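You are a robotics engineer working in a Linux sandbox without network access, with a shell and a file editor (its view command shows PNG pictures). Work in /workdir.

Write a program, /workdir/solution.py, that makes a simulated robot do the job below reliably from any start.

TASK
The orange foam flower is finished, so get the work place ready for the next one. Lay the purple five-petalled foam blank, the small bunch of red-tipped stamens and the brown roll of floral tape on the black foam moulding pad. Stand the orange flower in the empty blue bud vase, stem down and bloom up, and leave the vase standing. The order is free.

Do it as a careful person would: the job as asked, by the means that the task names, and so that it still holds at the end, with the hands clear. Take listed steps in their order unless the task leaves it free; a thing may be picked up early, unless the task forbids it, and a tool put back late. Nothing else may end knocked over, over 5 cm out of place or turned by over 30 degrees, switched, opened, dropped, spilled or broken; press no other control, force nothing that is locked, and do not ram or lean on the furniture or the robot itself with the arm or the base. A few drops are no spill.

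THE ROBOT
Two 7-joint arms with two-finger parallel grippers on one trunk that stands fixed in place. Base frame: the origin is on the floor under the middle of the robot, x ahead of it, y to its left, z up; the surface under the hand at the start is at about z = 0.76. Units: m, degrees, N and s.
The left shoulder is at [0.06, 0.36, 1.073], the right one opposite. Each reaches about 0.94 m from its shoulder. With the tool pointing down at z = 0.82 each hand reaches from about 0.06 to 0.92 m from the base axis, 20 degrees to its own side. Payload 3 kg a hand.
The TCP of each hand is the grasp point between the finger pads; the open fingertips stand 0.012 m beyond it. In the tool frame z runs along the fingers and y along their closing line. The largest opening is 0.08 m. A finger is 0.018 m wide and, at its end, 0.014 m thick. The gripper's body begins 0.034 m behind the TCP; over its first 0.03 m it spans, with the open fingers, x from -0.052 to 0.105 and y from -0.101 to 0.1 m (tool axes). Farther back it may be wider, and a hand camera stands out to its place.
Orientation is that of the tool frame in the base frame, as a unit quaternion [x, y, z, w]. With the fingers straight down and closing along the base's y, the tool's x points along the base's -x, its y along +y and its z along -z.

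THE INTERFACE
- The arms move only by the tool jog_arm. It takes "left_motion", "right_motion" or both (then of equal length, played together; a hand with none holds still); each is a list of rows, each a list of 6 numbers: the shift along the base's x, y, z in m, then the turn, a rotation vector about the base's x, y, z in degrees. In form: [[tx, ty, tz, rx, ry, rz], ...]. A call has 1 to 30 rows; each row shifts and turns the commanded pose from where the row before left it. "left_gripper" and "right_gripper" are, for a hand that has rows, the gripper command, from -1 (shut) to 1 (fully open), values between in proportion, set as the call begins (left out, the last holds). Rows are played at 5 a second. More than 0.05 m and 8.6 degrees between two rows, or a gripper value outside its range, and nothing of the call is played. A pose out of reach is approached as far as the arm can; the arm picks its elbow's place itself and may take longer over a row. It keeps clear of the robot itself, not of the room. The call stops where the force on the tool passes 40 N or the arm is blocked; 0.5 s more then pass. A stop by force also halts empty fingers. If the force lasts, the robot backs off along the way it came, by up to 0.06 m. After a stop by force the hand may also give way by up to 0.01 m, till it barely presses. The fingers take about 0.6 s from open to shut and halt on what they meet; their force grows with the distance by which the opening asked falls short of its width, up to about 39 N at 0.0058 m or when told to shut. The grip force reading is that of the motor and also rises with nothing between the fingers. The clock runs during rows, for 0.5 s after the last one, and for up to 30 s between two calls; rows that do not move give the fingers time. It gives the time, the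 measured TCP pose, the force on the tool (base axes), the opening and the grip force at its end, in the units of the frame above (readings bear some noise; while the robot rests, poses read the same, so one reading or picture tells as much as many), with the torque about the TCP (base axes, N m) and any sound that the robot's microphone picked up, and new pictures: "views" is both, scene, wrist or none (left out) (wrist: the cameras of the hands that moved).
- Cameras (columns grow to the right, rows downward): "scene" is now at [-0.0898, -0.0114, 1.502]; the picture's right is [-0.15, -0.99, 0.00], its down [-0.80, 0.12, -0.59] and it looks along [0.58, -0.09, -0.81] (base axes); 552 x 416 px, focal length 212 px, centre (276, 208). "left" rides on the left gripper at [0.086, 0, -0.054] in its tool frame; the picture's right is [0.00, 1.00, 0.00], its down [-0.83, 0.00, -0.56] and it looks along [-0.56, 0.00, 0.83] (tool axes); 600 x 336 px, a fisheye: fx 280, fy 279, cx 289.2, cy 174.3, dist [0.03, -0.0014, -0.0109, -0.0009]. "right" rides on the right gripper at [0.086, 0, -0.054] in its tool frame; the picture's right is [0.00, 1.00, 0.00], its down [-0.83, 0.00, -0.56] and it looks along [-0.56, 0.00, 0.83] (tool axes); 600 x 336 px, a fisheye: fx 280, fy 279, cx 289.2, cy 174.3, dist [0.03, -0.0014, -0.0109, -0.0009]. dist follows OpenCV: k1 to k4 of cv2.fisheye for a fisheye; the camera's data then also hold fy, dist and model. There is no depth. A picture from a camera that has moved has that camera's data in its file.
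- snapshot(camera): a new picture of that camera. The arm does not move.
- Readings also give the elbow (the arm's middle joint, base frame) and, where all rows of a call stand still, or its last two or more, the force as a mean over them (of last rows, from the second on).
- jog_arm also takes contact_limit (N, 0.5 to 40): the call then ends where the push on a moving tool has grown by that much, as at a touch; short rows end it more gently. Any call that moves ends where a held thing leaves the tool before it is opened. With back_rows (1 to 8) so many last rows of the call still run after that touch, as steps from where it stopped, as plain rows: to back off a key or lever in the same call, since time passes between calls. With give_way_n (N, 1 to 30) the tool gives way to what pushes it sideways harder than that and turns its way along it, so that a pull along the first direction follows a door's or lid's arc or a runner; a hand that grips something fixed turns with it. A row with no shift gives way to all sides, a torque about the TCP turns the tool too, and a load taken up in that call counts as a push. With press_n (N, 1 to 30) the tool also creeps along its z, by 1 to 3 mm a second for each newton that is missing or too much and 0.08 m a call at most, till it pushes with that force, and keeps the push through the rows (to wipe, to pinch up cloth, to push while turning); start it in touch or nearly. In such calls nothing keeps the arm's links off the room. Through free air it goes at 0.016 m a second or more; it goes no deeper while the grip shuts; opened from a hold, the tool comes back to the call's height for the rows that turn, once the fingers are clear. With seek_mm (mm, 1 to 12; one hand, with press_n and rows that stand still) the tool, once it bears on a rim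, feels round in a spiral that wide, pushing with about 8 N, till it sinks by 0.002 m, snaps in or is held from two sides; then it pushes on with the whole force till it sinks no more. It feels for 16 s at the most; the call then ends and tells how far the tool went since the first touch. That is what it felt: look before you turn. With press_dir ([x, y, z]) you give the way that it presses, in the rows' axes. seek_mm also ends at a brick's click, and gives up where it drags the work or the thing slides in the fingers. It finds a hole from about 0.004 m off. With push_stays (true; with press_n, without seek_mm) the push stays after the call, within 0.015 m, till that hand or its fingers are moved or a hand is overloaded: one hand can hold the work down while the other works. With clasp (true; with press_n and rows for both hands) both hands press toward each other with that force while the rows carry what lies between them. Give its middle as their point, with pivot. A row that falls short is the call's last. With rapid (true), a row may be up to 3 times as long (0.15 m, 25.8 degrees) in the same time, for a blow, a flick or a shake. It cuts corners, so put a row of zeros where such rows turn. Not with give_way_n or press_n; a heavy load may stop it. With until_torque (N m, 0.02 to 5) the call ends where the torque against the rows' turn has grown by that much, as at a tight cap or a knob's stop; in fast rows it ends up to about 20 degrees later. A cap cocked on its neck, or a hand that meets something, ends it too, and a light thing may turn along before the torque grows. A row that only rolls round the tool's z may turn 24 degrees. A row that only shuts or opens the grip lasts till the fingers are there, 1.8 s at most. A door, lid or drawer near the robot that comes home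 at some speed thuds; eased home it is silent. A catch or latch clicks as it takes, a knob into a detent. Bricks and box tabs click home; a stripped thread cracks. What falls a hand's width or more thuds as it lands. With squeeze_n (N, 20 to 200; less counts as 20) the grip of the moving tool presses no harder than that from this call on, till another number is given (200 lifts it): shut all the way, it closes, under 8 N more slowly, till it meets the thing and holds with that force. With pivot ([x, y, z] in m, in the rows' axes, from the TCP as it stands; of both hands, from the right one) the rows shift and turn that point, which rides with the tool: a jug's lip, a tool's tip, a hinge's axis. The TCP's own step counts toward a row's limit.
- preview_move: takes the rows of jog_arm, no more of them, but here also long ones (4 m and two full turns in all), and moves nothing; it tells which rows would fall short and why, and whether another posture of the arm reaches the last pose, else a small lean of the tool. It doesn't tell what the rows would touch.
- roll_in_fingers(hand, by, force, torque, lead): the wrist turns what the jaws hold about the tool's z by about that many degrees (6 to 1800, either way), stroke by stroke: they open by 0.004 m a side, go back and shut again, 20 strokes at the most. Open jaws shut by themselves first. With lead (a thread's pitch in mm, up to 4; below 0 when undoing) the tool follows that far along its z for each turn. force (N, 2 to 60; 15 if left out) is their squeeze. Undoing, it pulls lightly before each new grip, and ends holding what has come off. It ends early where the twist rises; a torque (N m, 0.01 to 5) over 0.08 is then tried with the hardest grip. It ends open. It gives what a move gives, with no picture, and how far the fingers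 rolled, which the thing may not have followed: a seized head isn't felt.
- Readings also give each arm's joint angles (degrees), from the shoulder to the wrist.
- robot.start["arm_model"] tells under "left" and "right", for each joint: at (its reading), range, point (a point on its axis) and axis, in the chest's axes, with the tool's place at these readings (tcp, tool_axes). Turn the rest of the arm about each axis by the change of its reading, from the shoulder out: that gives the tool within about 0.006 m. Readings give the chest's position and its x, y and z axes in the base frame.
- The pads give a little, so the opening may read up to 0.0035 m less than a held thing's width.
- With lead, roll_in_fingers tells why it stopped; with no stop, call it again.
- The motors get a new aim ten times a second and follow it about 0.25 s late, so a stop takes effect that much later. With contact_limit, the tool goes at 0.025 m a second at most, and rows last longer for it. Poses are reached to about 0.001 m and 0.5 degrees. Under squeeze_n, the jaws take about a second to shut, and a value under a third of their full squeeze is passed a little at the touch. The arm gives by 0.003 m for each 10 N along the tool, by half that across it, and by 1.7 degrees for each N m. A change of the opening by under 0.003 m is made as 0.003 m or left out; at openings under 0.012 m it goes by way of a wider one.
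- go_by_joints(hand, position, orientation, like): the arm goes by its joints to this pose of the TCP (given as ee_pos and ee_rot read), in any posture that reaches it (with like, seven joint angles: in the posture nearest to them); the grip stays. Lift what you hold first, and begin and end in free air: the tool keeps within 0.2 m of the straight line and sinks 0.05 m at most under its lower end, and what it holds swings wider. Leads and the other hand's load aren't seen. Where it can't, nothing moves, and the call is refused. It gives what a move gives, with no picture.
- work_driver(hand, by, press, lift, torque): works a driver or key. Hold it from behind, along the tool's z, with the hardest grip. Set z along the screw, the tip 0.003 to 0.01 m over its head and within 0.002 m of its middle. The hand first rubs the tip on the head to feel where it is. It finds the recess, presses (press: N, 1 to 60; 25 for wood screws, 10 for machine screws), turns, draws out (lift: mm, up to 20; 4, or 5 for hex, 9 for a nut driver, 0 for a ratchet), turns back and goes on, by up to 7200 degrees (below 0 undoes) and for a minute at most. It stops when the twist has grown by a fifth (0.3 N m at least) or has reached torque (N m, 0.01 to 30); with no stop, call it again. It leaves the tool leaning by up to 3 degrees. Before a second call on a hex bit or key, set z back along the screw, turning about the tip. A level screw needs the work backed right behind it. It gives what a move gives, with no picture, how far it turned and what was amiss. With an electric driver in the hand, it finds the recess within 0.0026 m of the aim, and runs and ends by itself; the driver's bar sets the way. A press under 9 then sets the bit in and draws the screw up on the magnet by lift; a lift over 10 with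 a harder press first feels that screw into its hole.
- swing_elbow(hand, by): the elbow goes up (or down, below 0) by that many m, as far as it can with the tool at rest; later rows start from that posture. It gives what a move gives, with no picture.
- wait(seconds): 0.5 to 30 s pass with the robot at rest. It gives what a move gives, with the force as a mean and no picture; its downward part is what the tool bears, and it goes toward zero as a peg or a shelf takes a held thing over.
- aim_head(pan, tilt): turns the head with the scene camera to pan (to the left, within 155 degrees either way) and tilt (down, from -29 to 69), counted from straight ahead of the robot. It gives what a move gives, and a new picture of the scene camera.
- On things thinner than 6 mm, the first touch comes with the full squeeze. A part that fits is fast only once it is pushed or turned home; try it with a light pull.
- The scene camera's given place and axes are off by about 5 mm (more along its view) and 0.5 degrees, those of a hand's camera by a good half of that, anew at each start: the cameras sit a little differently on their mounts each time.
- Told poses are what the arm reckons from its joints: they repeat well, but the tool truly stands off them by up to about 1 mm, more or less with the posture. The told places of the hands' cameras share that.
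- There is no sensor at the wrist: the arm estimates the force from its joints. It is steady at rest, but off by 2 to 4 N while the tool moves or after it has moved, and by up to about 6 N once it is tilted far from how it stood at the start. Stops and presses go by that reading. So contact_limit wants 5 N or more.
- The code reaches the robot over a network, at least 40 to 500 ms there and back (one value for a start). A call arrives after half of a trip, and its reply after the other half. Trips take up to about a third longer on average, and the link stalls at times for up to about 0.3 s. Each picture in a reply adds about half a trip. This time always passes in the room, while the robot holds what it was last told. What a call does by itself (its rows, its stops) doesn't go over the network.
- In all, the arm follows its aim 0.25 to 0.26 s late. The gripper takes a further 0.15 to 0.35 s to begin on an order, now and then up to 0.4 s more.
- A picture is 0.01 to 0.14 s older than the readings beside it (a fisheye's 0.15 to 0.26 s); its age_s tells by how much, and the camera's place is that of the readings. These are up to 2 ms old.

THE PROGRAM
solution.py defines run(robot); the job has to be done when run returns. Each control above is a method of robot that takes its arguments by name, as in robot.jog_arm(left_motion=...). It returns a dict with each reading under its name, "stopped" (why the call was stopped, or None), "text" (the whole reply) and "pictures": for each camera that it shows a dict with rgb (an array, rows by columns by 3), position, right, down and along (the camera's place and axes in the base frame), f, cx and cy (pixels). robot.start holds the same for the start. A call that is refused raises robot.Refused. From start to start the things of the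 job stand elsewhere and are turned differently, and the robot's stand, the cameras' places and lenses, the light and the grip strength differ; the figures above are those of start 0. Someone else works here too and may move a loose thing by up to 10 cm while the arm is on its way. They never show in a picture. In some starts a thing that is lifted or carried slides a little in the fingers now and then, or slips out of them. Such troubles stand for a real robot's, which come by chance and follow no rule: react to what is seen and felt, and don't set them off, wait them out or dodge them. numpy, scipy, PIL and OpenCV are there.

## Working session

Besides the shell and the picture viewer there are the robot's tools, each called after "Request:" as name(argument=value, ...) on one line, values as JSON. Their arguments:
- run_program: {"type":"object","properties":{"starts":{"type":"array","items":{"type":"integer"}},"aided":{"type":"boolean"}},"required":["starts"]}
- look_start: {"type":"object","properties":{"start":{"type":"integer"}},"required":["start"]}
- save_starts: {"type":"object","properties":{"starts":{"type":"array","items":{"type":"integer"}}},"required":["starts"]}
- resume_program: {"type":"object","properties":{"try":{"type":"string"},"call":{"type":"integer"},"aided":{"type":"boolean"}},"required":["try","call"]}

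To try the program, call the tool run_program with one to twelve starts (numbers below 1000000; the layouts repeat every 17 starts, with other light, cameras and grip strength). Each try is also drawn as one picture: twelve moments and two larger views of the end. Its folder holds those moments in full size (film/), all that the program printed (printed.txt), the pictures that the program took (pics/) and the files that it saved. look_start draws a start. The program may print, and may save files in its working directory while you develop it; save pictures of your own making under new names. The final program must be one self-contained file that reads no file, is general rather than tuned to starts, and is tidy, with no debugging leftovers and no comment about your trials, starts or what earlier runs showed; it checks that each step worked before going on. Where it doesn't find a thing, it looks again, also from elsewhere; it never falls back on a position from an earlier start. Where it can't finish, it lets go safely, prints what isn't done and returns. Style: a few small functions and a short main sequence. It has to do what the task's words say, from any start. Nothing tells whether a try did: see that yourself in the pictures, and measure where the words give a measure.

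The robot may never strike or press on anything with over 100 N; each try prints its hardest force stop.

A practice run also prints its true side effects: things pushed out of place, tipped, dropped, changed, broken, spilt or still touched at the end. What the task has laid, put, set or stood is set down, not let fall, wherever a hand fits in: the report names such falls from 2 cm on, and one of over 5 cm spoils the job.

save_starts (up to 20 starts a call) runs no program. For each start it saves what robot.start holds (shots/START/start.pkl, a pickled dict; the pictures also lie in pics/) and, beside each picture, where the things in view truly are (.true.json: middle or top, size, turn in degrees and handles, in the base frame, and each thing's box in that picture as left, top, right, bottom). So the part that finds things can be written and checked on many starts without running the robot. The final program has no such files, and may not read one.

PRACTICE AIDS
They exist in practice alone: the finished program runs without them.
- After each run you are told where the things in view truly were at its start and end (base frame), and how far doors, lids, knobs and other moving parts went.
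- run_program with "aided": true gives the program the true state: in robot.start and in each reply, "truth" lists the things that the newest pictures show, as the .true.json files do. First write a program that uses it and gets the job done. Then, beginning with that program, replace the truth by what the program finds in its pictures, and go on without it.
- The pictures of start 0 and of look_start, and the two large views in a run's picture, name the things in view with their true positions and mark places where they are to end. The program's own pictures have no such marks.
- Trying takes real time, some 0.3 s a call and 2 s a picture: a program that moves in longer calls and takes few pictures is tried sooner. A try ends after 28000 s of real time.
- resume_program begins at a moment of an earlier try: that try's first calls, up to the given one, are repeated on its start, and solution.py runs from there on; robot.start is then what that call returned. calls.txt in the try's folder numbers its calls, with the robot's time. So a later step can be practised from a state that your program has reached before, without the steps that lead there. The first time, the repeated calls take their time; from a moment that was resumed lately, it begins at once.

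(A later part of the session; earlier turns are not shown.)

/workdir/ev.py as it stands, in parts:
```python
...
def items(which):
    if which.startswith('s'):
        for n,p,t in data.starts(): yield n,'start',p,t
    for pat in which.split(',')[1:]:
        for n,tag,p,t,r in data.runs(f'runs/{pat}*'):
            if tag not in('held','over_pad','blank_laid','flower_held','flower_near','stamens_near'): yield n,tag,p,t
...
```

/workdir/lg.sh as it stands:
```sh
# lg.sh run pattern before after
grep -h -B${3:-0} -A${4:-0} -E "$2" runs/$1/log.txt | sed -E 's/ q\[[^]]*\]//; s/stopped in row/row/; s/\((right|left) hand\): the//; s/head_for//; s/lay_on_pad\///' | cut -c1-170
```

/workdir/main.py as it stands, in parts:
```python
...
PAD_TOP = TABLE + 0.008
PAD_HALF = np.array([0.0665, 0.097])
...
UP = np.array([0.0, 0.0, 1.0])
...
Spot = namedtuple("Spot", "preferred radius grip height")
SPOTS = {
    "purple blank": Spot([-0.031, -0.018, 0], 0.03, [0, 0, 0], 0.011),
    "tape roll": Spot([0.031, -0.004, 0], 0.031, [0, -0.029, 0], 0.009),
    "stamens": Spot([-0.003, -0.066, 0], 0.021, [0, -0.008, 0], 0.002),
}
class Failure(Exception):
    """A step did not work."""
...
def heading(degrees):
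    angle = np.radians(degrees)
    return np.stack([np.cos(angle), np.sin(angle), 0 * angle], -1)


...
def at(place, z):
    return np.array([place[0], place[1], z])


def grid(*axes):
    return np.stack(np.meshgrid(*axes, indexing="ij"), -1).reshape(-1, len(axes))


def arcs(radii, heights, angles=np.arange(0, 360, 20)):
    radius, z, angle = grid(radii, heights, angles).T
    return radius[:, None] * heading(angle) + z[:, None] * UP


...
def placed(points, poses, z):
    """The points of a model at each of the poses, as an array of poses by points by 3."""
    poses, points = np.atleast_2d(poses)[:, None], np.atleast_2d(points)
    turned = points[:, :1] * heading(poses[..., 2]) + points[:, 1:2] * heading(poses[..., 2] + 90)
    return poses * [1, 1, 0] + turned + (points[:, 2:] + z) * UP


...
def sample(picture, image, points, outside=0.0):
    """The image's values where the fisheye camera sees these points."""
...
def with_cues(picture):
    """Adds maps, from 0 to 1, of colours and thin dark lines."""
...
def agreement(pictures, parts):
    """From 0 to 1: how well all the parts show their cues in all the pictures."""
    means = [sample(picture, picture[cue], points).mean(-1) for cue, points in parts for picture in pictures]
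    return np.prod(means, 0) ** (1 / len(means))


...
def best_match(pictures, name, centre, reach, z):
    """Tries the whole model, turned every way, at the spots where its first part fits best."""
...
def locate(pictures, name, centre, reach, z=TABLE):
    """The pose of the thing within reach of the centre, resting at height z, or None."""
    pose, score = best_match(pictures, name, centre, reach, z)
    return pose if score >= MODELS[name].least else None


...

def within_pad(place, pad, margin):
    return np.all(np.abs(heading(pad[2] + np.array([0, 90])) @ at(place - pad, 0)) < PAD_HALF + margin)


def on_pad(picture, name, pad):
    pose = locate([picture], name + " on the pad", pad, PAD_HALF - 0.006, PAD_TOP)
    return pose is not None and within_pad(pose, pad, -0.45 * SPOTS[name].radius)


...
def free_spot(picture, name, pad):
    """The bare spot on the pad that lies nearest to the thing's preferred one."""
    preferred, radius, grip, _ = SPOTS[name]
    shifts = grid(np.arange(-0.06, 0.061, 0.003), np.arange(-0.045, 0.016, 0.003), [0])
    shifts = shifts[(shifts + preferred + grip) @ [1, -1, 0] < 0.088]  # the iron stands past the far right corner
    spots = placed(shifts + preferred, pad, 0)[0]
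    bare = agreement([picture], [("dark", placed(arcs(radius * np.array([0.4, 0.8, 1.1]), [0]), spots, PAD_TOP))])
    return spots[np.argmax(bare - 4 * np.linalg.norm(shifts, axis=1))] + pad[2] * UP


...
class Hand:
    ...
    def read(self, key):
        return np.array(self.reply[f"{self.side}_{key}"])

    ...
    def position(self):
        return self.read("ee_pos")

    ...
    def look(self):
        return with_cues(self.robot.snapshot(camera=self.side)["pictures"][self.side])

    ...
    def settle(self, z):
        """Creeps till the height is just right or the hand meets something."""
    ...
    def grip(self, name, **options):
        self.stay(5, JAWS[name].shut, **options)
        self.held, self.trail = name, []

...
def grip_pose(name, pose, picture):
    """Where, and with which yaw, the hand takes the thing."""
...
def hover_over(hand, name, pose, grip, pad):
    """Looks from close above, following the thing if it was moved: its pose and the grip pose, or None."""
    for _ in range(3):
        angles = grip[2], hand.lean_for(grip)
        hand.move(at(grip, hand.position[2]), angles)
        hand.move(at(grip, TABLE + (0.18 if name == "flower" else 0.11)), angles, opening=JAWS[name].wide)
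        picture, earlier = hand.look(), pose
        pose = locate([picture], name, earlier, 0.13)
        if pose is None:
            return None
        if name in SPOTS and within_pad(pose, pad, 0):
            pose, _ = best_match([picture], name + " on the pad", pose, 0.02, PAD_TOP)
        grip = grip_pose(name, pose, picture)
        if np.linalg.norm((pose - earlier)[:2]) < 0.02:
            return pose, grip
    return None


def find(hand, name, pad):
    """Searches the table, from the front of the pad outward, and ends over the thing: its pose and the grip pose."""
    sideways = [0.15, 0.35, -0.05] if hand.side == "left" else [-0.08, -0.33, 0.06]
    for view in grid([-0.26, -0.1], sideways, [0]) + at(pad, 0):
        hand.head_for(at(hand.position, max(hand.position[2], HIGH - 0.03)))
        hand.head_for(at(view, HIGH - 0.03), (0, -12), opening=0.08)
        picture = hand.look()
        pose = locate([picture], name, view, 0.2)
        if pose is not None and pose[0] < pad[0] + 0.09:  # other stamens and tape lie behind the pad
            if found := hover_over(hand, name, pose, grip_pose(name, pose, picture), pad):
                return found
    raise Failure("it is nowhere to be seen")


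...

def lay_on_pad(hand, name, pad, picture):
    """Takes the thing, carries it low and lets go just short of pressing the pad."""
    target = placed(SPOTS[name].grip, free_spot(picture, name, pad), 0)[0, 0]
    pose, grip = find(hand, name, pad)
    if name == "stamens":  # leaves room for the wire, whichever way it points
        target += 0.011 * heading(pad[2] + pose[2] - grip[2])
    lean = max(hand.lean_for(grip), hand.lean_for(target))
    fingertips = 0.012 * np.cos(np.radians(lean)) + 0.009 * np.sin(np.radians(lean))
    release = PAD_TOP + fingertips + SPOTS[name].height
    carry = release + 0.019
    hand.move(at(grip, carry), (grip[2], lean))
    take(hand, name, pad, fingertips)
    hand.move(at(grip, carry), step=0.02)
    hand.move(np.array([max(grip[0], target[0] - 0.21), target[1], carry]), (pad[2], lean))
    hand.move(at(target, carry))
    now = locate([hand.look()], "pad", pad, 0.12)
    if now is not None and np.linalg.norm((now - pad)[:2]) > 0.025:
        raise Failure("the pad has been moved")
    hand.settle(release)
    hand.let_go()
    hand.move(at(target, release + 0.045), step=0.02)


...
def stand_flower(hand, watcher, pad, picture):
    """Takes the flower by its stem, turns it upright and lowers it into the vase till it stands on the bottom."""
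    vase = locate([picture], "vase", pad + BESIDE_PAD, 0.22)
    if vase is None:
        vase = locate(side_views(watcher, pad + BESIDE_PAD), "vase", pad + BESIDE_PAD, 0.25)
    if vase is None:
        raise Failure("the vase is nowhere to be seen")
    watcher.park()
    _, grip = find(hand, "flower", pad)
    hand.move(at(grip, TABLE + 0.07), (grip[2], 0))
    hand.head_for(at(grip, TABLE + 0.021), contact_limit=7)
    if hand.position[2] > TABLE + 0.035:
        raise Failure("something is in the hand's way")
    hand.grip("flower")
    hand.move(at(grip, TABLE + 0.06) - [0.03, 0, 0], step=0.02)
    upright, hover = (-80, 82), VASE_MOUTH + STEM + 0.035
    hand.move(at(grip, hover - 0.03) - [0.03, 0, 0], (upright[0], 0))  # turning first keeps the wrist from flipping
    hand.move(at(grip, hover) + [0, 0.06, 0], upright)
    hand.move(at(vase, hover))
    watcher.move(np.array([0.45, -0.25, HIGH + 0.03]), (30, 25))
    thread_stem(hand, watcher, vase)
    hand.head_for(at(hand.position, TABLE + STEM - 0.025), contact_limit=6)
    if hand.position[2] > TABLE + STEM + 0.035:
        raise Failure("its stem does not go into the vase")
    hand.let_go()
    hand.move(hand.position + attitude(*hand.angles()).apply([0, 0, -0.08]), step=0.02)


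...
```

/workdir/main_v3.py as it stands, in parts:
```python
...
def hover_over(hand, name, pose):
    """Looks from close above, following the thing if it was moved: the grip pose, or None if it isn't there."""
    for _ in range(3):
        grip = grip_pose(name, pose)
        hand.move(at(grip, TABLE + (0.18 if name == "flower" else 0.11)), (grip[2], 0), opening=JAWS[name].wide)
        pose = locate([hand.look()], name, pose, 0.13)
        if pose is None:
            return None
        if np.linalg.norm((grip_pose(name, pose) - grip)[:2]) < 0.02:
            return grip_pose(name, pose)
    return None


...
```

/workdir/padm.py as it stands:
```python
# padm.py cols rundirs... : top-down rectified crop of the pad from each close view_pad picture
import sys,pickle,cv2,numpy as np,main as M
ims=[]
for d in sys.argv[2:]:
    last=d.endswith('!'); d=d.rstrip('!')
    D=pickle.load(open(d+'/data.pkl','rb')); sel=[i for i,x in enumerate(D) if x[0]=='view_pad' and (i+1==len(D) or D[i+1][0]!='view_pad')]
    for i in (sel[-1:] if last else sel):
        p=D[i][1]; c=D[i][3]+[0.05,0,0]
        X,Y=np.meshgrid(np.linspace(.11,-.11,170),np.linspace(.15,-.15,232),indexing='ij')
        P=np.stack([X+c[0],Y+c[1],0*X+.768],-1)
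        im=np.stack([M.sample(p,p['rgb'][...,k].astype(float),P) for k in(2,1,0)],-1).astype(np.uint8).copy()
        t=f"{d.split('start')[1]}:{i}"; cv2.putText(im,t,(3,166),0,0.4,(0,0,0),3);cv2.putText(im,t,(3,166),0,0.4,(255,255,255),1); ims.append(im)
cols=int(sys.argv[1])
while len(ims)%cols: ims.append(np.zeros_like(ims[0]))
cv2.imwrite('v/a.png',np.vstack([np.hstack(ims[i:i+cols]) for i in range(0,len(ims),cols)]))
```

```bash
cd /workdir; python3 - <<'E'
import json,glob,numpy as np
seen=set()
for n in (40,41,45,47,50):
    T={}
    for f in glob.glob(f'shots/{n}/pics/*.true.json'):
        for t in json.load(open(f))['things']:
            T[(t['name'],tuple(t.get('centre',t.get('top'))))]=t
    pad=[t for k,t in T.items() if k[0]=='moulding pad'][0]
    c=np.array(pad['centre']); a=np.radians(5.5); M=np.array([[np.cos(a),np.sin(a)],[-np.sin(a),np.cos(a)]])
    print(n)
    for k,t in T.items():
        r=M@(np.array(k[1])-c)[:2]
        if r[0]>0.03 and abs(r[1])<0.2: print('  ',k[0],r.round(3),t.get('size'),t.get('foot_top_z'),t.get('tilt'))
E
python3 - <<'E'
import pickle,numpy as np,cv2
P=pickle.load(open('/workdir/runs/042_start121/data.pkl','rb'))
a=P[9][1]['rgb']; b=P[11][1]['rgb'][40:208,130:430]; c=P[15][1]['rgb']
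cv2.imwrite('/workdir/v/a.png',cv2.cvtColor(np.hstack([cv2.resize(b,None,fx=2,fy=2,interpolation=cv2.INTER_CUBIC),c]),cv2.COLOR_RGB2BGR))
E
```

```text
40
   blue bud vase [0.037 0.198] [0.018, 0.018] None None
   bud vase [0.037 0.198] [0.042, 0.042, 0.1] [0.762, 0.862] 0
   finished foam flower [0.131 0.147] [0.138, 0.074, 0.024] [0.76, 0.787] 1
41
   blue bud vase [0.037 0.178] [0.018, 0.018] None None
   bud vase [0.037 0.178] [0.042, 0.042, 0.1] [0.762, 0.862] 0
   cutting mat [ 0.063 -0.053] [0.61, 0.38, 0.002] [0.76, 0.762] 0
45
   finished foam flower [0.131 0.147] [0.138, 0.074, 0.024] [0.76, 0.787] 1
47
50
```

View /workdir/v/a.png

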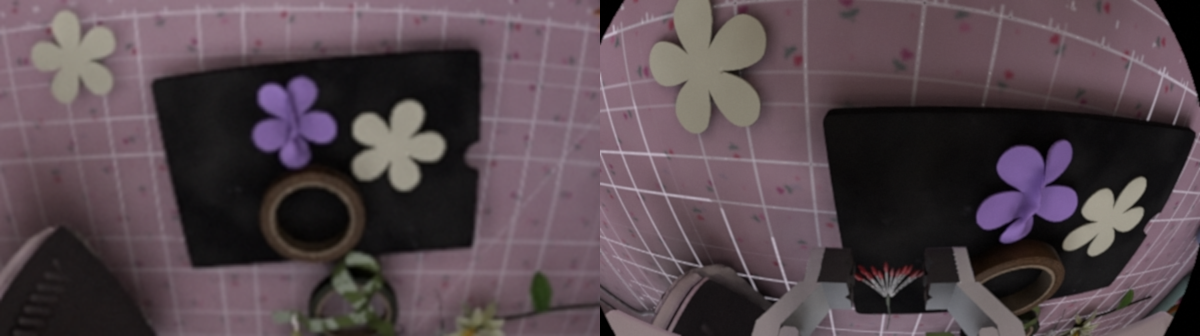

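```bash
cd /workdir; cp main.py main_v4.py; python3 - <<'E'
s=open('main.py').read()
def rep(a,b):
    global s
    assert s.count(a)==1,a
    s=s.replace(a,b)
rep('''    "purple blank": Spot([-0.031, -0.018, 0], 0.03, [0, 0, 0], 0.011),
    "tape roll": Spot([0.031, -0.004, 0], 0.031, [0, -0.029, 0], 0.009),
    "stamens": Spot([-0.003, -0.066, 0], 0.021, [0, -0.008, 0], 0.002),''',
'''    "purple blank": Spot([-0.036, -0.024, 0], 0.031, [0, 0, 0], 0.011),
    "tape roll": Spot([0.033, -0.006, 0], 0.032, [0, -0.029, 0], 0.009),
    "stamens": Spot([0.0, -0.066, 0], 0.021, [0, -0.008, 0], 0.002),''')
rep('''def within_pad(place, pad, margin):
    return np.all(np.abs(heading(pad[2] + np.array([0, 90])) @ at(place - pad, 0)) < PAD_HALF + margin)
''','''def within_pad(places, pad, margin):
    return np.all(np.abs((places - pad) @ heading(pad[2] + np.array([0, 90])).T) < PAD_HALF + margin, -1)
''')
rep('''    shifts = grid(np.arange(-0.06, 0.061, 0.003), np.arange(-0.045, 0.016, 0.003), [0])
    shifts = shifts[(shifts + preferred + grip) @ [1, -1, 0] < 0.088]  # the iron stands past the far right corner
    spots = placed(shifts + preferred, pad, 0)[0]
    bare = agreement([picture], [("dark", placed(arcs(radius * np.array([0.4, 0.8, 1.1]), [0]), spots, PAD_TOP))])
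    return spots[np.argmax(bare - 4 * np.linalg.norm(shifts, axis=1))] + pad[2] * UP
''','''    choices = grid(np.linspace(-0.036, 0.036, 25), np.linspace(-0.066, 0, 23), [0])
    choices = choices[(choices + grip) @ [1, -1, 0] < 0.088]  # the iron stands past the far right corner
    spots = placed(choices, pad, 0)[0]
    points = placed(arcs(radius * np.array([0.4, 0.8, 1, 1.15]), [0], np.arange(0, 360, 10)), spots, PAD_TOP)
    covered = (sample(picture, picture["not dark"], points) * within_pad(points, pad, -0.005)).mean(-1)
    return spots[np.argmin(covered + 2 * np.linalg.norm(choices - preferred, axis=1))] + pad[2] * UP
''')
rep("target += 0.011 * heading(pad[2] + pose[2] - grip[2])","target += 0.008 * heading(pad[2] + pose[2] - grip[2])")
rep('''    now = locate([hand.look()], "pad", pad, 0.12)
    if now is not None and np.linalg.norm((now - pad)[:2]) > 0.025:
        raise Failure("the pad has been moved")
    hand.settle(release)
''','''    check_before_release(hand, name, pad)
    hand.settle(release)
''')
rep('''def lay_on_pad(hand, name, pad, picture):''','''def check_before_release(hand, name, pad):
    picture = hand.look()
    now = locate([picture], "pad", pad, 0.12)
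    if now is not None and np.linalg.norm((now - pad)[:2]) > 0.025:
        raise Failure("the pad has been moved")
    if name == "tape roll":
        ring, score = best_match([picture], name, hand.position, 0.04, hand.position[2] - 0.012)
        if score > 0.5 and (ring - hand.position) @ heading(pad[2] + 90) < -0.012:
            raise Failure("it hangs on the wrong side of the fingers")


def lay_on_pad(hand, name, pad, picture):''')
open('main.py','w').write(s)
E
cat > spots.py <<'E'
import pickle,numpy as np,sys,glob
from main import *
for d in sorted(glob.glob('runs/042_start*'))+sorted(glob.glob('runs/031_start*')):
    P=pickle.load(open(d+'/data.pkl','rb')); out=d[5:]
    for i,p in enumerate(P):
        if p[0]=='view_pad' and P[i-1][0]=='view_pad' and i+1<len(P) and P[i+1][0]=='find':
            v=with_cues(p[1]); pad=locate([v],'pad',p[3],0.15); M=heading(pad[2]+np.array([0,90]))
            m=[n for n in SPOTS if not on_pad(v,n,pad)]
            if m: out+=f" | {m[0][:4]} {(M@at(free_spot(v,m[0],pad)-pad,0)*1000).round(0)}"
    print(out)
E
python3 spots.py
```

```text
042_start114 | purp [-36. -24.] | tape [36. -6.] | stam [-24. -66.] | stam [-24. -66.]
042_start118 | purp [-36. -24.] | tape [36. -6.] | stam [ -0. -66.] | stam [ -0. -66.]
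042_start119 | purp [-36. -24.] | tape [36. -6.] | stam [ -0. -66.]
042_start120 | purp [-36. -24.] | tape [33. -6.] | stam [ -0. -66.]
042_start121 | purp [-36. -24.] | tape [36. -9.] | stam [ -0. -66.]
042_start122 | purp [-36. -24.] | tape [36. -6.] | stam [  0. -66.]
031_start106 | purp [-36. -24.] | tape [36. -9.] | tape [36. -9.]
031_start107 | purp [-36. -24.] | tape [36. -6.] | tape [36. -6.]
031_start108 | purp [-36. -24.] | tape [36. -6.] | tape [36. -6.]
031_start109 | purp [-36. -24.] | tape [36. -6.] | tape [36. -6.]
031_start110 | purp [-36. -24.] | tape [36. -6.] | tape [36. -6.]
031_start111 | purp [-36. -24.] | tape [36. -6.] | tape [36. -6.]
031_start112 | purp [-36. -24.] | tape [36. -9.] | tape [36. -6.] | tape [36. -6.]
031_start113 | purp [-36. -24.] | tape [36. -6.] | tape [36. -6.]
```

```bash
cd /workdir; cat main.py hook.py > solution.py
```

```text
(no output)
```

Request:
run_program(starts=[123,124,125,126,127,128])

```text
start 123: the program ran to its end; ended at 211 s after 147 calls; force stops 0; side effects: none; picture: runs/043_start123/film.png
truly, at the start (base frame, m): floral tape roll middle [0.356, -0.071, 0.766], turned -94.0 degrees; moulding pad middle [0.707, -0.003, 0.766]; foam flower blank middle [0.5, -0.1, 0.76], its own corners [[0.476, -0.119, 0.76], [0.51, -0.128, 0.76], [0.53, -0.095, 0.76], [0.501, -0.071, 0.76]], 100% lying open; stamen bunch middle [0.438, -0.01, 0.763], turned 30.0 degrees; foam flower middle [0.528, 0.173, 0.775], turned -90.0 degrees; blue bud vase top [0.712, 0.166, 0.768], turned 135.0 degrees; foam flower blank middle [0.633, -0.155, 0.763], its own corners [[0.602, -0.156, 0.763], [0.624, -0.183, 0.763], [0.66, -0.169, 0.763], [0.652, -0.133, 0.763]], 100% lying open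; iron middle [0.836, -0.236, 0.858], turned -63.0 degrees; foam leaf middle [0.636, 0.36, 0.764], its own corners [[0.625, 0.383, 0.764], [0.621, 0.342, 0.764], [0.642, 0.337, 0.764], [0.655, 0.377, 0.764]], 100% lying open; foam flower blank middle [0.691, 0.04, 0.769], its own corners [[0.664, 0.052, 0.769], [0.672, 0.018, 0.769], [0.71, 0.016, 0.769], [0.718, 0.052, 0.769]], 100% lying open; foam leaf middle [0.635, 0.462, 0.764], its own corners [[0.617, 0.48, 0.764], [0.627, 0.44, 0.764], [0.648, 0.442, 0.764], [0.647, 0.484, 0.764]], 100% lying open; blank tray middle [0.675, 0.41, 0.767], turned -90.0 degrees; cutting mat middle [0.775, -0.05, 0.761], turned -90.0 degrees; foam flower blank middle [0.711, 0.41, 0.764], its own corners [[0.681, 0.406, 0.764], [0.706, 0.381, 0.764], [0.739, 0.399, 0.764], [0.727, 0.434, 0.764]], 100% lying open; bud vase middle [0.712, 0.166, 0.812], turned 135.0 degrees; foam flower blank middle [0.711, 0.484, 0.764], its own corners [[0.683, 0.496, 0.764], [0.691, 0.462, 0.764], [0.73, 0.46, 0.764], [0.737, 0.496, 0.764]], 100% lying open
truly, at the end (base frame, m): floral tape roll middle [0.742, -0.012, 0.775], turned -91.0 degrees; moulding pad middle [0.707, -0.003, 0.766]; foam flower blank middle [0.672, -0.032, 0.772], its own corners [[0.65, -0.049, 0.771], [0.683, -0.054, 0.773], [0.701, -0.028, 0.772], [0.672, -0.007, 0.776]], 95% lying open; stamen bunch middle [0.732, -0.076, 0.772], turned 97.0 degrees; foam flower middle [0.707, 0.172, 0.855], turned -151.0 degrees; blue bud vase top [0.712, 0.166, 0.768], turned 135.0 degrees; foam leaf middle [0.635, 0.462, 0.764], its own corners [[0.617, 0.48, 0.764], [0.627, 0.44, 0.764], [0.648, 0.442, 0.764], [0.647, 0.484, 0.764]], 100% lying open; art brush middle [0.595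, -0.52, 0.765], turned -88.0 degrees; sponge middle [0.655, -0.435, 0.776]; foam leaf middle [0.636, 0.36, 0.764], its own corners [[0.625, 0.383, 0.764], [0.621, 0.342, 0.764], [0.642, 0.337, 0.764], [0.655, 0.377, 0.764]], 100% lying open; blank tray middle [0.675, 0.41, 0.767], turned -90.0 degrees; foam flower blank middle [0.711, 0.484, 0.764], its own corners [[0.683, 0.496, 0.764], [0.691, 0.462, 0.764], [0.73, 0.46, 0.764], [0.737, 0.496, 0.764]], 100% lying open; foam flower blank middle [0.711, 0.41, 0.764], its own corners [[0.681, 0.406, 0.764], [0.706, 0.381, 0.764], [0.739, 0.399, 0.764], [0.727, 0.434, 0.764]], 100% lying open; index card middle [0.655, -0.575, 0.761], turned -93.0 degrees; foam flower blank middle [0.633, -0.155, 0.763], its own corners [[0.602, -0.156, 0.763], [0.624, -0.183, 0.763], [0.66, -0.169, 0.763], [0.652, -0.133, 0.763]], 100% lying open
All done.

start 124: the program ran to its end; ended at 241 s after 167 calls; force stops 0; side effects: none; picture: runs/043_start124/film.png
truly, at the start (base frame, m): floral tape roll middle [0.407, 0.017, 0.766], turned 156.0 degrees; moulding pad middle [0.757, -0.103, 0.766]; foam flower blank middle [0.55, -0.2, 0.76], its own corners [[0.526, -0.219, 0.76], [0.56, -0.228, 0.76], [0.58, -0.195, 0.76], [0.551, -0.171, 0.76]], 100% lying open; stamen bunch middle [0.553, -0.506, 0.763], turned 125.0 degrees; foam flower middle [0.578, 0.073, 0.775], turned -90.0 degrees; blue bud vase top [0.739, 0.057, 0.768], turned -61.0 degrees; bud vase middle [0.739, 0.057, 0.812], turned -61.0 degrees; foam leaf middle [0.686, 0.26, 0.764], its own corners [[0.675, 0.283, 0.764], [0.671, 0.242, 0.764], [0.692, 0.237, 0.764], [0.705, 0.277, 0.764]], 100% lying open; foam flower blank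 middle [0.683, -0.255, 0.763], its own corners [[0.652, -0.256, 0.763], [0.674, -0.283, 0.763], [0.71, -0.269, 0.763], [0.702, -0.233, 0.763]], 100% lying open; blank tray middle [0.725, 0.31, 0.767], turned -90.0 degrees; foam flower blank middle [0.761, 0.31, 0.764], its own corners [[0.731, 0.306, 0.764], [0.755, 0.281, 0.764], [0.789, 0.299, 0.764], [0.777, 0.334, 0.764]], 100% lying open; foam leaf middle [0.685, 0.362, 0.764], its own corners [[0.667, 0.38, 0.764], [0.677, 0.34, 0.764], [0.698, 0.342, 0.764], [0.697, 0.384, 0.764]], 100% lying open; iron middle [0.886, -0.336, 0.858], turned -63.0 degrees; foam flower blank middle [0.761, 0.384, 0.764], its own corners [[0.733, 0.396, 0.764], [0.741, 0.362, 0.764], [0.78, 0.36, 0.764], [0.787, 0.396, 0.764]], 100% lying open; ball tool middle [0.873, 0.29, 0.77], turned 90.0 degrees; foam flower blank middle [0.741, -0.06, 0.769], its own corners [[0.714, -0.048, 0.769], [0.722, -0.082, 0.769], [0.76, -0.084, 0.769], [0.768, -0.048, 0.769]], 100% lying open
truly, at the end (base frame, m): floral tape roll middle [0.791, -0.104, 0.775], turned 161.0 degrees; moulding pad middle [0.757, -0.103, 0.766]; foam flower blank middle [0.71, -0.112, 0.773], its own corners [[0.7, -0.137, 0.775], [0.73, -0.125, 0.769], [0.734, -0.093, 0.774], [0.696, -0.093, 0.77]], 88% lying open; stamen bunch middle [0.781, -0.175, 0.771], turned 91.0 degrees; foam flower middle [0.739, 0.049, 0.855], turned -150.0 degrees; blue bud vase top [0.739, 0.057, 0.768], turned -61.0 degrees; foam leaf middle [0.685, 0.362, 0.764], its own corners [[0.667, 0.38, 0.764], [0.677, 0.34, 0.764], [0.698, 0.342, 0.764], [0.697, 0.384, 0.764]], 100% lying open; foam flower blank middle [0.683, -0.255, 0.763], its own corners [[0.652, -0.256, 0.763],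 [0.674, -0.283, 0.763], [0.71, -0.269, 0.763], [0.702, -0.233, 0.763]], 100% lying open; sponge middle [0.705, -0.535, 0.776]; art brush middle [0.645, -0.62, 0.765], turned -88.0 degrees; foam leaf middle [0.686, 0.26, 0.764], its own corners [[0.675, 0.283, 0.764], [0.671, 0.242, 0.764], [0.692, 0.237, 0.764], [0.705, 0.277, 0.764]], 100% lying open; blank tray middle [0.725, 0.31, 0.767], turned -90.0 degrees; foam flower blank middle [0.761, 0.384, 0.764], its own corners [[0.733, 0.396, 0.764], [0.741, 0.362, 0.764], [0.78, 0.36, 0.764], [0.787, 0.396, 0.764]], 100% lying open
truly, parts that move: iron heat dial turns from 0 (shut) to 270 (open) degrees: 0 at the start, 0 to 0 on the way, 0 at the end
tape roll: it is not between the fingers
All done.

start 125: the program ran to its end; ended at 244 s after 145 calls; force stops 0; side effects: none; picture: runs/043_start125/film.png
truly, at the start (base frame, m): floral tape roll middle [0.495, -0.213, 0.766], turned 146.0 degrees; moulding pad middle [0.807, -0.153, 0.766]; foam flower blank middle [0.6, -0.25, 0.76], its own corners [[0.576, -0.269, 0.76], [0.61, -0.278, 0.76], [0.63, -0.245, 0.76], [0.601, -0.221, 0.76]], 100% lying open; stamen bunch middle [0.535, -0.509, 0.763], turned 122.0 degrees; foam flower middle [0.628, 0.023, 0.775], turned -90.0 degrees; blue bud vase top [0.825, 0.048, 0.768], turned -49.0 degrees; foam leaf middle [0.736, 0.21, 0.764], its own corners [[0.725, 0.233, 0.764], [0.721, 0.192, 0.764], [0.742, 0.187, 0.764], [0.755, 0.227, 0.764]], 100% lying open; bud vase middle [0.825, 0.048, 0.812], turned -49.0 degrees; blank tray middle [0.775, 0.26, 0.767], turned -90.0 degrees; foam leaf middle [0.735, 0.312, 0.764], its own corners [[0.717, 0.33, 0.764], [0.727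, 0.29, 0.764], [0.748, 0.292, 0.764], [0.747, 0.334, 0.764]], 100% lying open; foam flower blank middle [0.811, 0.26, 0.764], its own corners [[0.781, 0.256, 0.764], [0.805, 0.231, 0.764], [0.839, 0.249, 0.764], [0.827, 0.284, 0.764]], 100% lying open; foam flower blank middle [0.733, -0.305, 0.763], its own corners [[0.702, -0.306, 0.763], [0.724, -0.333, 0.763], [0.76, -0.319, 0.763], [0.752, -0.283, 0.763]], 100% lying open; foam flower blank middle [0.811, 0.334, 0.764], its own corners [[0.783, 0.346, 0.764], [0.791, 0.312, 0.764], [0.83, 0.31, 0.764], [0.837, 0.346, 0.764]], 100% lying open; foam flower blank middle [0.791, -0.11, 0.769], its own corners [[0.764, -0.098, 0.769], [0.772, -0.132, 0.769], [0.81, -0.134, 0.769], [0.818, -0.098, 0.769]], 100% lying open; ball tool middle [0.923, 0.24, 0.77], turned 90.0 degrees; finished foam flower middle [0.923, 0.006, 0.773], turned -90.0 degrees
truly, at the end (base frame, m): floral tape roll middle [0.843, -0.162, 0.775], turned 147.0 degrees; moulding pad middle [0.807, -0.153, 0.766]; foam flower blank middle [0.772, -0.182, 0.772], its own corners [[0.75, -0.199, 0.772], [0.787, -0.202, 0.769], [0.801, -0.178, 0.777], [0.772, -0.157, 0.769]], 94% lying open; stamen bunch middle [0.833, -0.228, 0.771], turned 96.0 degrees; foam flower middle [0.817, 0.044, 0.855], turned -149.0 degrees; blue bud vase top [0.825, 0.048, 0.768], turned -49.0 degrees; foam flower blank middle [0.733, -0.305, 0.763], its own corners [[0.702, -0.306, 0.763], [0.724, -0.333, 0.763], [0.76, -0.319, 0.763], [0.752, -0.283, 0.763]], 100% lying open; foam leaf middle [0.735, 0.312, 0.764], its own corners [[0.717, 0.33, 0.764], [0.727, 0.29, 0.764], [0.748, 0.292, 0.764], [0.747, 0.334, 0.764]], 100% lying open
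All done.

start 126: the program ran to its end; ended at 250 s after 143 calls; force stops 0; side effects: none; picture: runs/043_start126/film.png
truly, at the start (base frame, m): floral tape roll middle [0.587, -0.28, 0.766], turned 35.0 degrees; moulding pad middle [0.807, -0.103, 0.766]; foam flower blank middle [0.6, -0.2, 0.76], its own corners [[0.576, -0.219, 0.76], [0.61, -0.228, 0.76], [0.63, -0.195, 0.76], [0.601, -0.171, 0.76]], 100% lying open; stamen bunch middle [0.529, -0.15, 0.763], turned 76.0 degrees; foam flower middle [0.628, 0.073, 0.775], turned -90.0 degrees; blue bud vase top [0.827, 0.078, 0.768], turned -180.0 degrees; foam leaf middle [0.736, 0.26, 0.764], its own corners [[0.725, 0.283, 0.764], [0.721, 0.242, 0.764], [0.742, 0.237, 0.764], [0.755, 0.277, 0.764]], 100% lying open; foam flower blank middle [0.733, -0.255, 0.763], its own corners [[0.702, -0.256, 0.763], [0.724, -0.283, 0.763], [0.76, -0.269, 0.763], [0.752, -0.233, 0.763]], 100% lying open; foam leaf middle [0.735, 0.362, 0.764], its own corners [[0.717, 0.38, 0.764], [0.727, 0.34, 0.764], [0.748, 0.342, 0.764], [0.747, 0.384, 0.764]], 100% lying open; blank tray middle [0.775, 0.31, 0.767], turned -90.0 degrees; bud vase middle [0.827, 0.078, 0.812], turned -180.0 degrees; foam flower blank middle [0.811, 0.31, 0.764], its own corners [[0.781, 0.306, 0.764], [0.805, 0.281, 0.764], [0.839, 0.299, 0.764], [0.827, 0.334, 0.764]], 100% lying open
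truly, at the end (base frame, m): floral tape roll middle [0.841, -0.11, 0.775], turned 45.0 degrees; moulding pad middle [0.807, -0.103, 0.766]; foam flower blank middle [0.762, -0.121, 0.772], its own corners [[0.776, -0.144, 0.773], [0.785, -0.115, 0.774], [0.761, -0.091, 0.769], [0.738, -0.122, 0.774]], 93% lying open; stamen bunch middle [0.832, -0.177, 0.771], turned 93.0 degrees; foam flower middle [0.819, 0.076, 0.855], turned -149.0 degrees; blue bud vase top [0.827, 0.078, 0.768], turned -180.0 degrees; foam leaf middle [0.735, 0.362, 0.764], its own corners [[0.717, 0.38, 0.764], [0.727, 0.34, 0.764], [0.748, 0.342, 0.764], [0.747, 0.384, 0.764]], 100% lying open; foam flower blank middle [0.733, -0.255, 0.763], its own corners [[0.702, -0.256, 0.763], [0.724, -0.283, 0.763], [0.76, -0.269, 0.763], [0.752, -0.233, 0.763]], 100% lying open
All done.

start 127: the program ran to its end; ended at 262 s after 167 calls; force stops 0; side effects: none; picture: runs/043_start127/film.png
truly, at the start (base frame, m): floral tape roll middle [0.44, -0.029, 0.766], turned -170.0 degrees; moulding pad middle [0.757, -0.103, 0.766]; foam flower blank middle [0.55, -0.2, 0.76], its own corners [[0.526, -0.219, 0.76], [0.56, -0.228, 0.76], [0.58, -0.195, 0.76], [0.551, -0.171, 0.76]], 100% lying open; stamen bunch middle [0.418, -0.268, 0.763], turned 73.0 degrees; foam flower middle [0.578, 0.073, 0.775], turned -90.0 degrees; blue bud vase top [0.754, 0.057, 0.768], turned 86.0 degrees; foam flower blank middle [0.683, -0.255, 0.763], its own corners [[0.652, -0.256, 0.763], [0.674, -0.283, 0.763], [0.71, -0.269, 0.763], [0.702, -0.233, 0.763]], 100% lying open; iron middle [0.886, -0.336, 0.858], turned -63.0 degrees; foam leaf middle [0.686, 0.26, 0.764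], its own corners [[0.675, 0.284, 0.764], [0.671, 0.242, 0.764], [0.692, 0.238, 0.764], [0.705, 0.277, 0.764]], 100% lying open; sponge middle [0.705, -0.535, 0.776]; foam leaf middle [0.685, 0.362, 0.764], its own corners [[0.667, 0.38, 0.764], [0.677, 0.34, 0.764], [0.698, 0.343, 0.764], [0.697, 0.385, 0.764]], 100% lying open; blank tray middle [0.725, 0.31, 0.767], turned -90.0 degrees; foam flower blank middle [0.761, 0.31, 0.764], its own corners [[0.731, 0.306, 0.764], [0.755, 0.281, 0.764], [0.789, 0.299, 0.764], [0.777, 0.334, 0.764]], 100% lying open; bud vase middle [0.754, 0.057, 0.812], turned 86.0 degrees; foam flower blank middle [0.761, 0.384, 0.764], its own corners [[0.733, 0.396, 0.764], [0.741, 0.362, 0.764], [0.78, 0.36, 0.764], [0.787, 0.397, 0.764]], 100% lying open; cutting mat middle [0.825, -0.15, 0.761], turned -90.0 degrees
truly, at the end (base frame, m): floral tape roll middle [0.788, -0.107, 0.775], turned -163.0 degrees; moulding pad middle [0.757, -0.103, 0.766]; foam flower blank middle [0.721, -0.127, 0.775], its own corners [[0.697, -0.141, 0.772], [0.731, -0.15, 0.769], [0.746, -0.116, 0.769], [0.723, -0.106, 0.769]], 88% lying open; stamen bunch middle [0.782, -0.175, 0.771], turned 92.0 degrees; foam flower middle [0.749, 0.062, 0.854], turned -152.0 degrees; blue bud vase top [0.754, 0.057, 0.768], turned 86.0 degrees; foam leaf middle [0.685, 0.362, 0.764], its own corners [[0.667, 0.38, 0.764], [0.677, 0.34, 0.764], [0.698, 0.343, 0.764], [0.697, 0.385, 0.764]], 100% lying open; foam flower blank middle [0.683, -0.255, 0.763], its own corners [[0.652, -0.256, 0.763], [0.674, -0.283, 0.763], [0.71, -0.269, 0.763], [0.702, -0.233, 0.763]], 100% lying open; sponge middle [0.705, -0.535, 0.776]; art brush middle [0.645, -0.62, 0.765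], turned -88.0 degrees; foam leaf middle [0.686, 0.26, 0.764], its own corners [[0.675, 0.284, 0.764], [0.671, 0.242, 0.764], [0.692, 0.238, 0.764], [0.705, 0.277, 0.764]], 100% lying open; blank tray middle [0.725, 0.31, 0.767], turned -90.0 degrees; foam flower blank middle [0.761, 0.384, 0.764], its own corners [[0.733, 0.396, 0.764], [0.741, 0.362, 0.764], [0.78, 0.36, 0.764], [0.787, 0.397, 0.764]], 100% lying open
tape roll: it is not between the fingers
All done.

start 128: the program ran to its end; ended at 208 s after 151 calls; force stops 0; side effects: none; picture: runs/043_start128/film.png
truly, at the start (base frame, m): floral tape roll middle [0.446, -0.104, 0.766], turned 99.0 degrees; moulding pad middle [0.757, -0.103, 0.766]; foam flower blank middle [0.55, -0.2, 0.76], its own corners [[0.526, -0.219, 0.76], [0.56, -0.228, 0.76], [0.58, -0.195, 0.76], [0.551, -0.171, 0.76]], 100% lying open; stamen bunch middle [0.479, -0.301, 0.763], turned -87.0 degrees; foam flower middle [0.578, 0.073, 0.775], turned -90.0 degrees; blue bud vase top [0.763, 0.03, 0.768], turned 66.0 degrees; foam flower blank middle [0.683, -0.255, 0.763], its own corners [[0.652, -0.256, 0.763], [0.674, -0.283, 0.763], [0.71, -0.269, 0.763], [0.702, -0.233, 0.763]], 100% lying open; iron middle [0.886, -0.336, 0.858], turned -63.0 degrees; foam leaf middle [0.686, 0.26, 0.764], its own corners [[0.675, 0.284, 0.764], [0.671, 0.242, 0.764], [0.692, 0.238, 0.764], [0.705, 0.277, 0.764]], 100% lying open; bud vase middle [0.763, 0.03, 0.812], turned 66.0 degrees; foam flower blank middle [0.741, -0.06, 0.769], its own corners [[0.714, -0.048, 0.769], [0.722, -0.082, 0.769], [0.76, -0.084, 0.769], [0.768, -0.047, 0.769]], 100% lying open; cutting mat middle [0.825, -0.15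, 0.761], turned -90.0 degrees; blank tray middle [0.725, 0.31, 0.767], turned -90.0 degrees; foam leaf middle [0.685, 0.362, 0.764], its own corners [[0.667, 0.38, 0.764], [0.677, 0.34, 0.764], [0.698, 0.343, 0.764], [0.697, 0.385, 0.764]], 100% lying open; foam flower blank middle [0.761, 0.31, 0.764], its own corners [[0.731, 0.306, 0.764], [0.755, 0.281, 0.764], [0.789, 0.299, 0.764], [0.777, 0.334, 0.764]], 100% lying open; loose tape end middle [0.867, -0.082, 0.773], its own corners [[0.885, -0.138, 0.763], [0.898, -0.096, 0.774], [0.898, -0.095, 0.763], [0.875, -0.141, 0.763]], 93% lying open
truly, at the end (base frame, m): floral tape roll middle [0.794, -0.11, 0.775], turned 100.0 degrees; moulding pad middle [0.757, -0.103, 0.766]; foam flower blank middle [0.725, -0.127, 0.772], its own corners [[0.703, -0.144, 0.773], [0.737, -0.15, 0.769], [0.753, -0.117, 0.77], [0.724, -0.104, 0.769]], 93% lying open; stamen bunch middle [0.744, -0.179, 0.772], turned -86.0 degrees; foam flower middle [0.764, 0.024, 0.853], turned -149.0 degrees; blue bud vase top [0.763, 0.03, 0.768], turned 66.0 degrees; foam leaf middle [0.685, 0.362, 0.764], its own corners [[0.667, 0.38, 0.764], [0.677, 0.34, 0.764], [0.698, 0.343, 0.764], [0.697, 0.385, 0.764]], 100% lying open; foam flower blank middle [0.683, -0.255, 0.763], its own corners [[0.652, -0.256, 0.763], [0.674, -0.283, 0.763], [0.71, -0.269, 0.763], [0.702, -0.233, 0.763]], 100% lying open; sponge middle [0.705, -0.535, 0.776]; art brush middle [0.645, -0.62, 0.765], turned -88.0 degrees; foam leaf middle [0.686, 0.26, 0.764], its own corners [[0.675, 0.284, 0.764], [0.671, 0.242, 0.764], [0.692, 0.238, 0.764], [0.705, 0.277, 0.764]], 100% lying open; blank tray middle [0.725, 0.31, 0.767], turned -90.0 degrees; foam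 flower blank middle [0.761, 0.384, 0.764], its own corners [[0.733, 0.396, 0.764], [0.741, 0.362, 0.764], [0.78, 0.36, 0.764], [0.787, 0.397, 0.764]], 100% lying open
All done.
```

```bash
cd /workdir; python3 moved.py runs/043*; python3 padm.py 6 runs/043_start123! runs/043_start124! runs/043_start125! runs/043_start126! runs/043_start127! runs/043_start128!; for s in 124 126; do grep -E "blank on the pad|^   pad" runs/043_start$s/log.txt | sed -n 4,9p; done
```

```text
043_start123 rel 0.7907 0.7888 0.7822 settle 8 | 
043_start124 rel 0.7905 0.7885 0.7821 settle 3 | 12:tape roll [64, -71] s0.90
043_start125 rel 0.7908 0.7901 0.7817 settle 3 | 
043_start126 rel 0.7911 0.7904 0.7818 settle 3 | 
043_start127 rel 0.7912 0.7887 0.7815 settle 6 | 12:tape roll [-31, 49] s0.89
043_start128 rel 0.7908 0.7896 0.7824 settle 6 | 
   pad [0.7549, -0.1009, 5.075] 0.88
   pad [0.7549, -0.0989, 5.375] 0.98
   pad [0.7548, -0.101, 4.9125] 0.98
   purple blank on the pad [0.7255, -0.127, 0.0] 0.96
   pad [0.7553, -0.0993, 5.7] 0.98
   pad [0.7556, -0.1003, 4.825] 0.98
   pad [0.8017, -0.1078, 5.7] 0.80
   pad [0.8074, -0.1059, 5.7119] 0.93
   pad [0.8063, -0.1069, 5.375] 0.98
   purple blank on the pad [0.7751, -0.1349, 0.0] 0.96
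   pad [0.8132, -0.1061, 7.9] 0.71
   pad [0.8074, -0.1069, 5.35] 0.93
```

View /workdir/v/a.png

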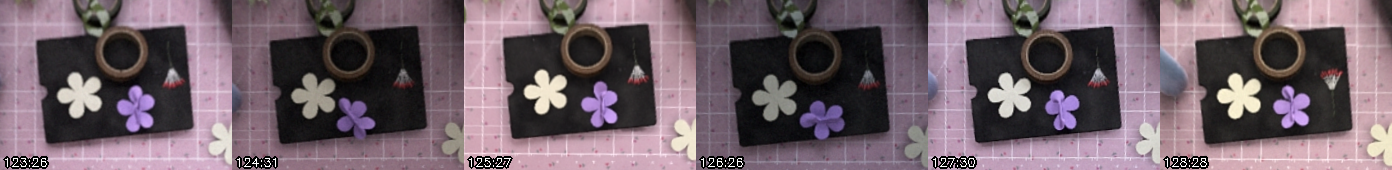

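```bash
cd /workdir; python3 padm.py 6 runs/043_start124 runs/043_start126; sh lg.sh 043_start126 "lay_on_pad/let_go" 5 1 | tail -16;  python3 - <<'E'
import pickle,numpy as np,cv2
ims=[]
for s in (124,126):
    P=pickle.load(open(f'/workdir/runs/043_start{s}/data.pkl','rb'))
    idx=[i for i,p in enumerate(P) if p[0]=='check_before_release']
    ims.append(np.hstack([P[i][1]['rgb'] for i in idx[-2:]]))
cv2.imwrite('/workdir/v/b.png',cv2.cvtColor(np.vstack(ims),cv2.COLOR_RGB2BGR))
E
```

```text
--
83 r move/ [0.8421, -0.1387, 0.8089] a[ 5. 10.] F[-2.8, -0.1, 0.6] o0.008 44.9  
PIC 9 check_before_release
   pad [0.8132, -0.1061, 7.9] 0.71
   tape roll [0.8353, -0.1159, 0.0] 0.69
86 r settle/ [0.8429, -0.1386, 0.7906] a[ 5. 10.] F[-1.7, 0.7, 0.4] o0.008 44.7  
88 r let_go/stay [0.8428, -0.1387, 0.7904] a[ 5. 10.] F[-1.8, 1.0, 0.7] o0.0178 0.0  
89 r move/ [0.8424, -0.1386, 0.8348] a[ 5. 10.] F[-1.2, -0.5, -0.8] o0.0178 0.1  
--
126 r move/ [0.5949, -0.1788, 0.8019] a[5. 0.] F[-1.6, -0.2, 1.1] o0.0266 26.0  
128 r move/ [0.8037, -0.1796, 0.8007] a[5. 0.] F[-1.1, -0.4, 0.5] o0.0266 26.3  
PIC 14 check_before_release
   pad [0.8006, -0.1058, 4.45] 0.77
131 r settle/ [0.8033, -0.1796, 0.7817] a[5. 0.] F[-1.9, -0.8, 0.1] o0.0266 26.3  
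133 r let_go/stay [0.8032, -0.1795, 0.7818] a[5. 0.] F[-1.6, -0.9, 0.4] o0.0364 0.0  
134 r move/ [0.8045, -0.1799, 0.8265] a[5. 0.] F[-1.1, -0.7, -0.9] o0.0364 0.0  
```

View /workdir/v/a.png

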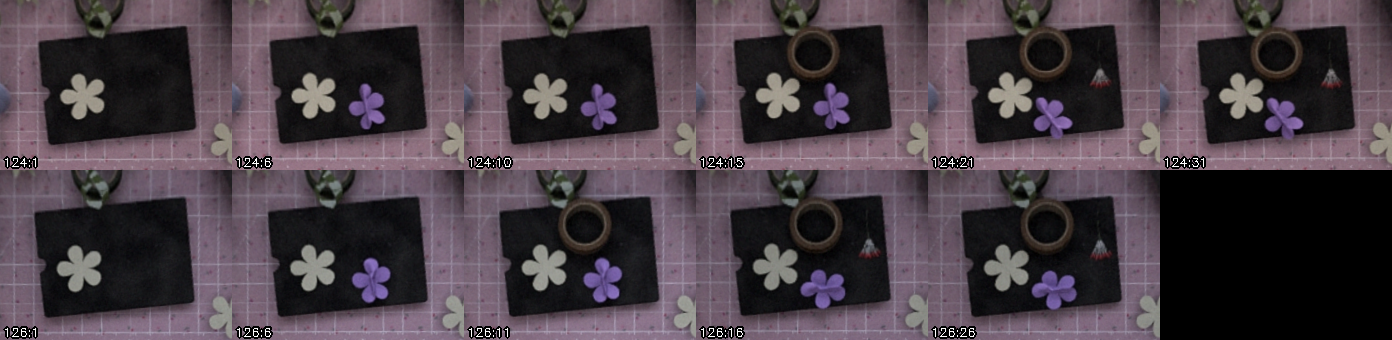

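View /workdir/v/b.png

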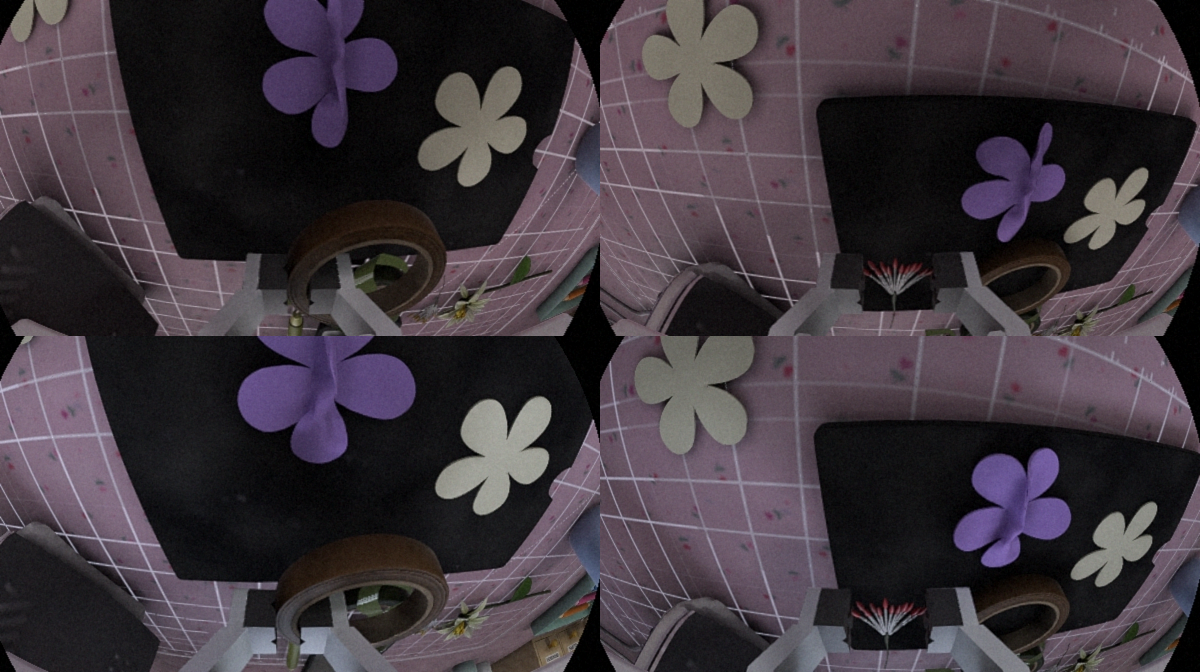

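```bash
cd /workdir; python3 - <<'E'
s=open('main.py').read()
def rep(a,b):
    global s
    assert s.count(a)==1,a
    s=s.replace(a,b)
rep("Spot([-0.036, -0.024, 0]","Spot([-0.036, -0.021, 0]")
rep("Spot([0.0, -0.066, 0], 0.021, [0, -0.008, 0]","Spot([0.003, -0.066, 0], 0.021, [0, -0.009, 0]")
rep('''    pose, grip = find(hand, name, pad)
    if name == "stamens":  # leaves room for the wire, whichever way it points
        target += 0.008 * heading(pad[2] + pose[2] - grip[2])
''','''    grip = find(hand, name, pad)
''')
rep('''    _, grip = find(hand, "flower", pad)''','''    grip = find(hand, "flower", pad)''')
rep('''following the thing if it was moved: its pose and the grip pose, or None."""''','''following the thing if it was moved: the grip pose, or None."""''')
rep('''            return pose, grip
''','''            return grip
''')
rep('''and ends over the thing: its pose and the grip pose."""''','''and ends over the thing: the grip pose."""''')
rep('''            if found := hover_over(hand, name, pose, grip_pose(name, pose, picture), pad):
                return found
''','''            grip = hover_over(hand, name, pose, grip_pose(name, pose, picture), pad)
            if grip is not None:
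                return grip
''')
open('main.py','w').write(s)
E
cat main.py hook.py > solution.py
```

```text
(no output)
```

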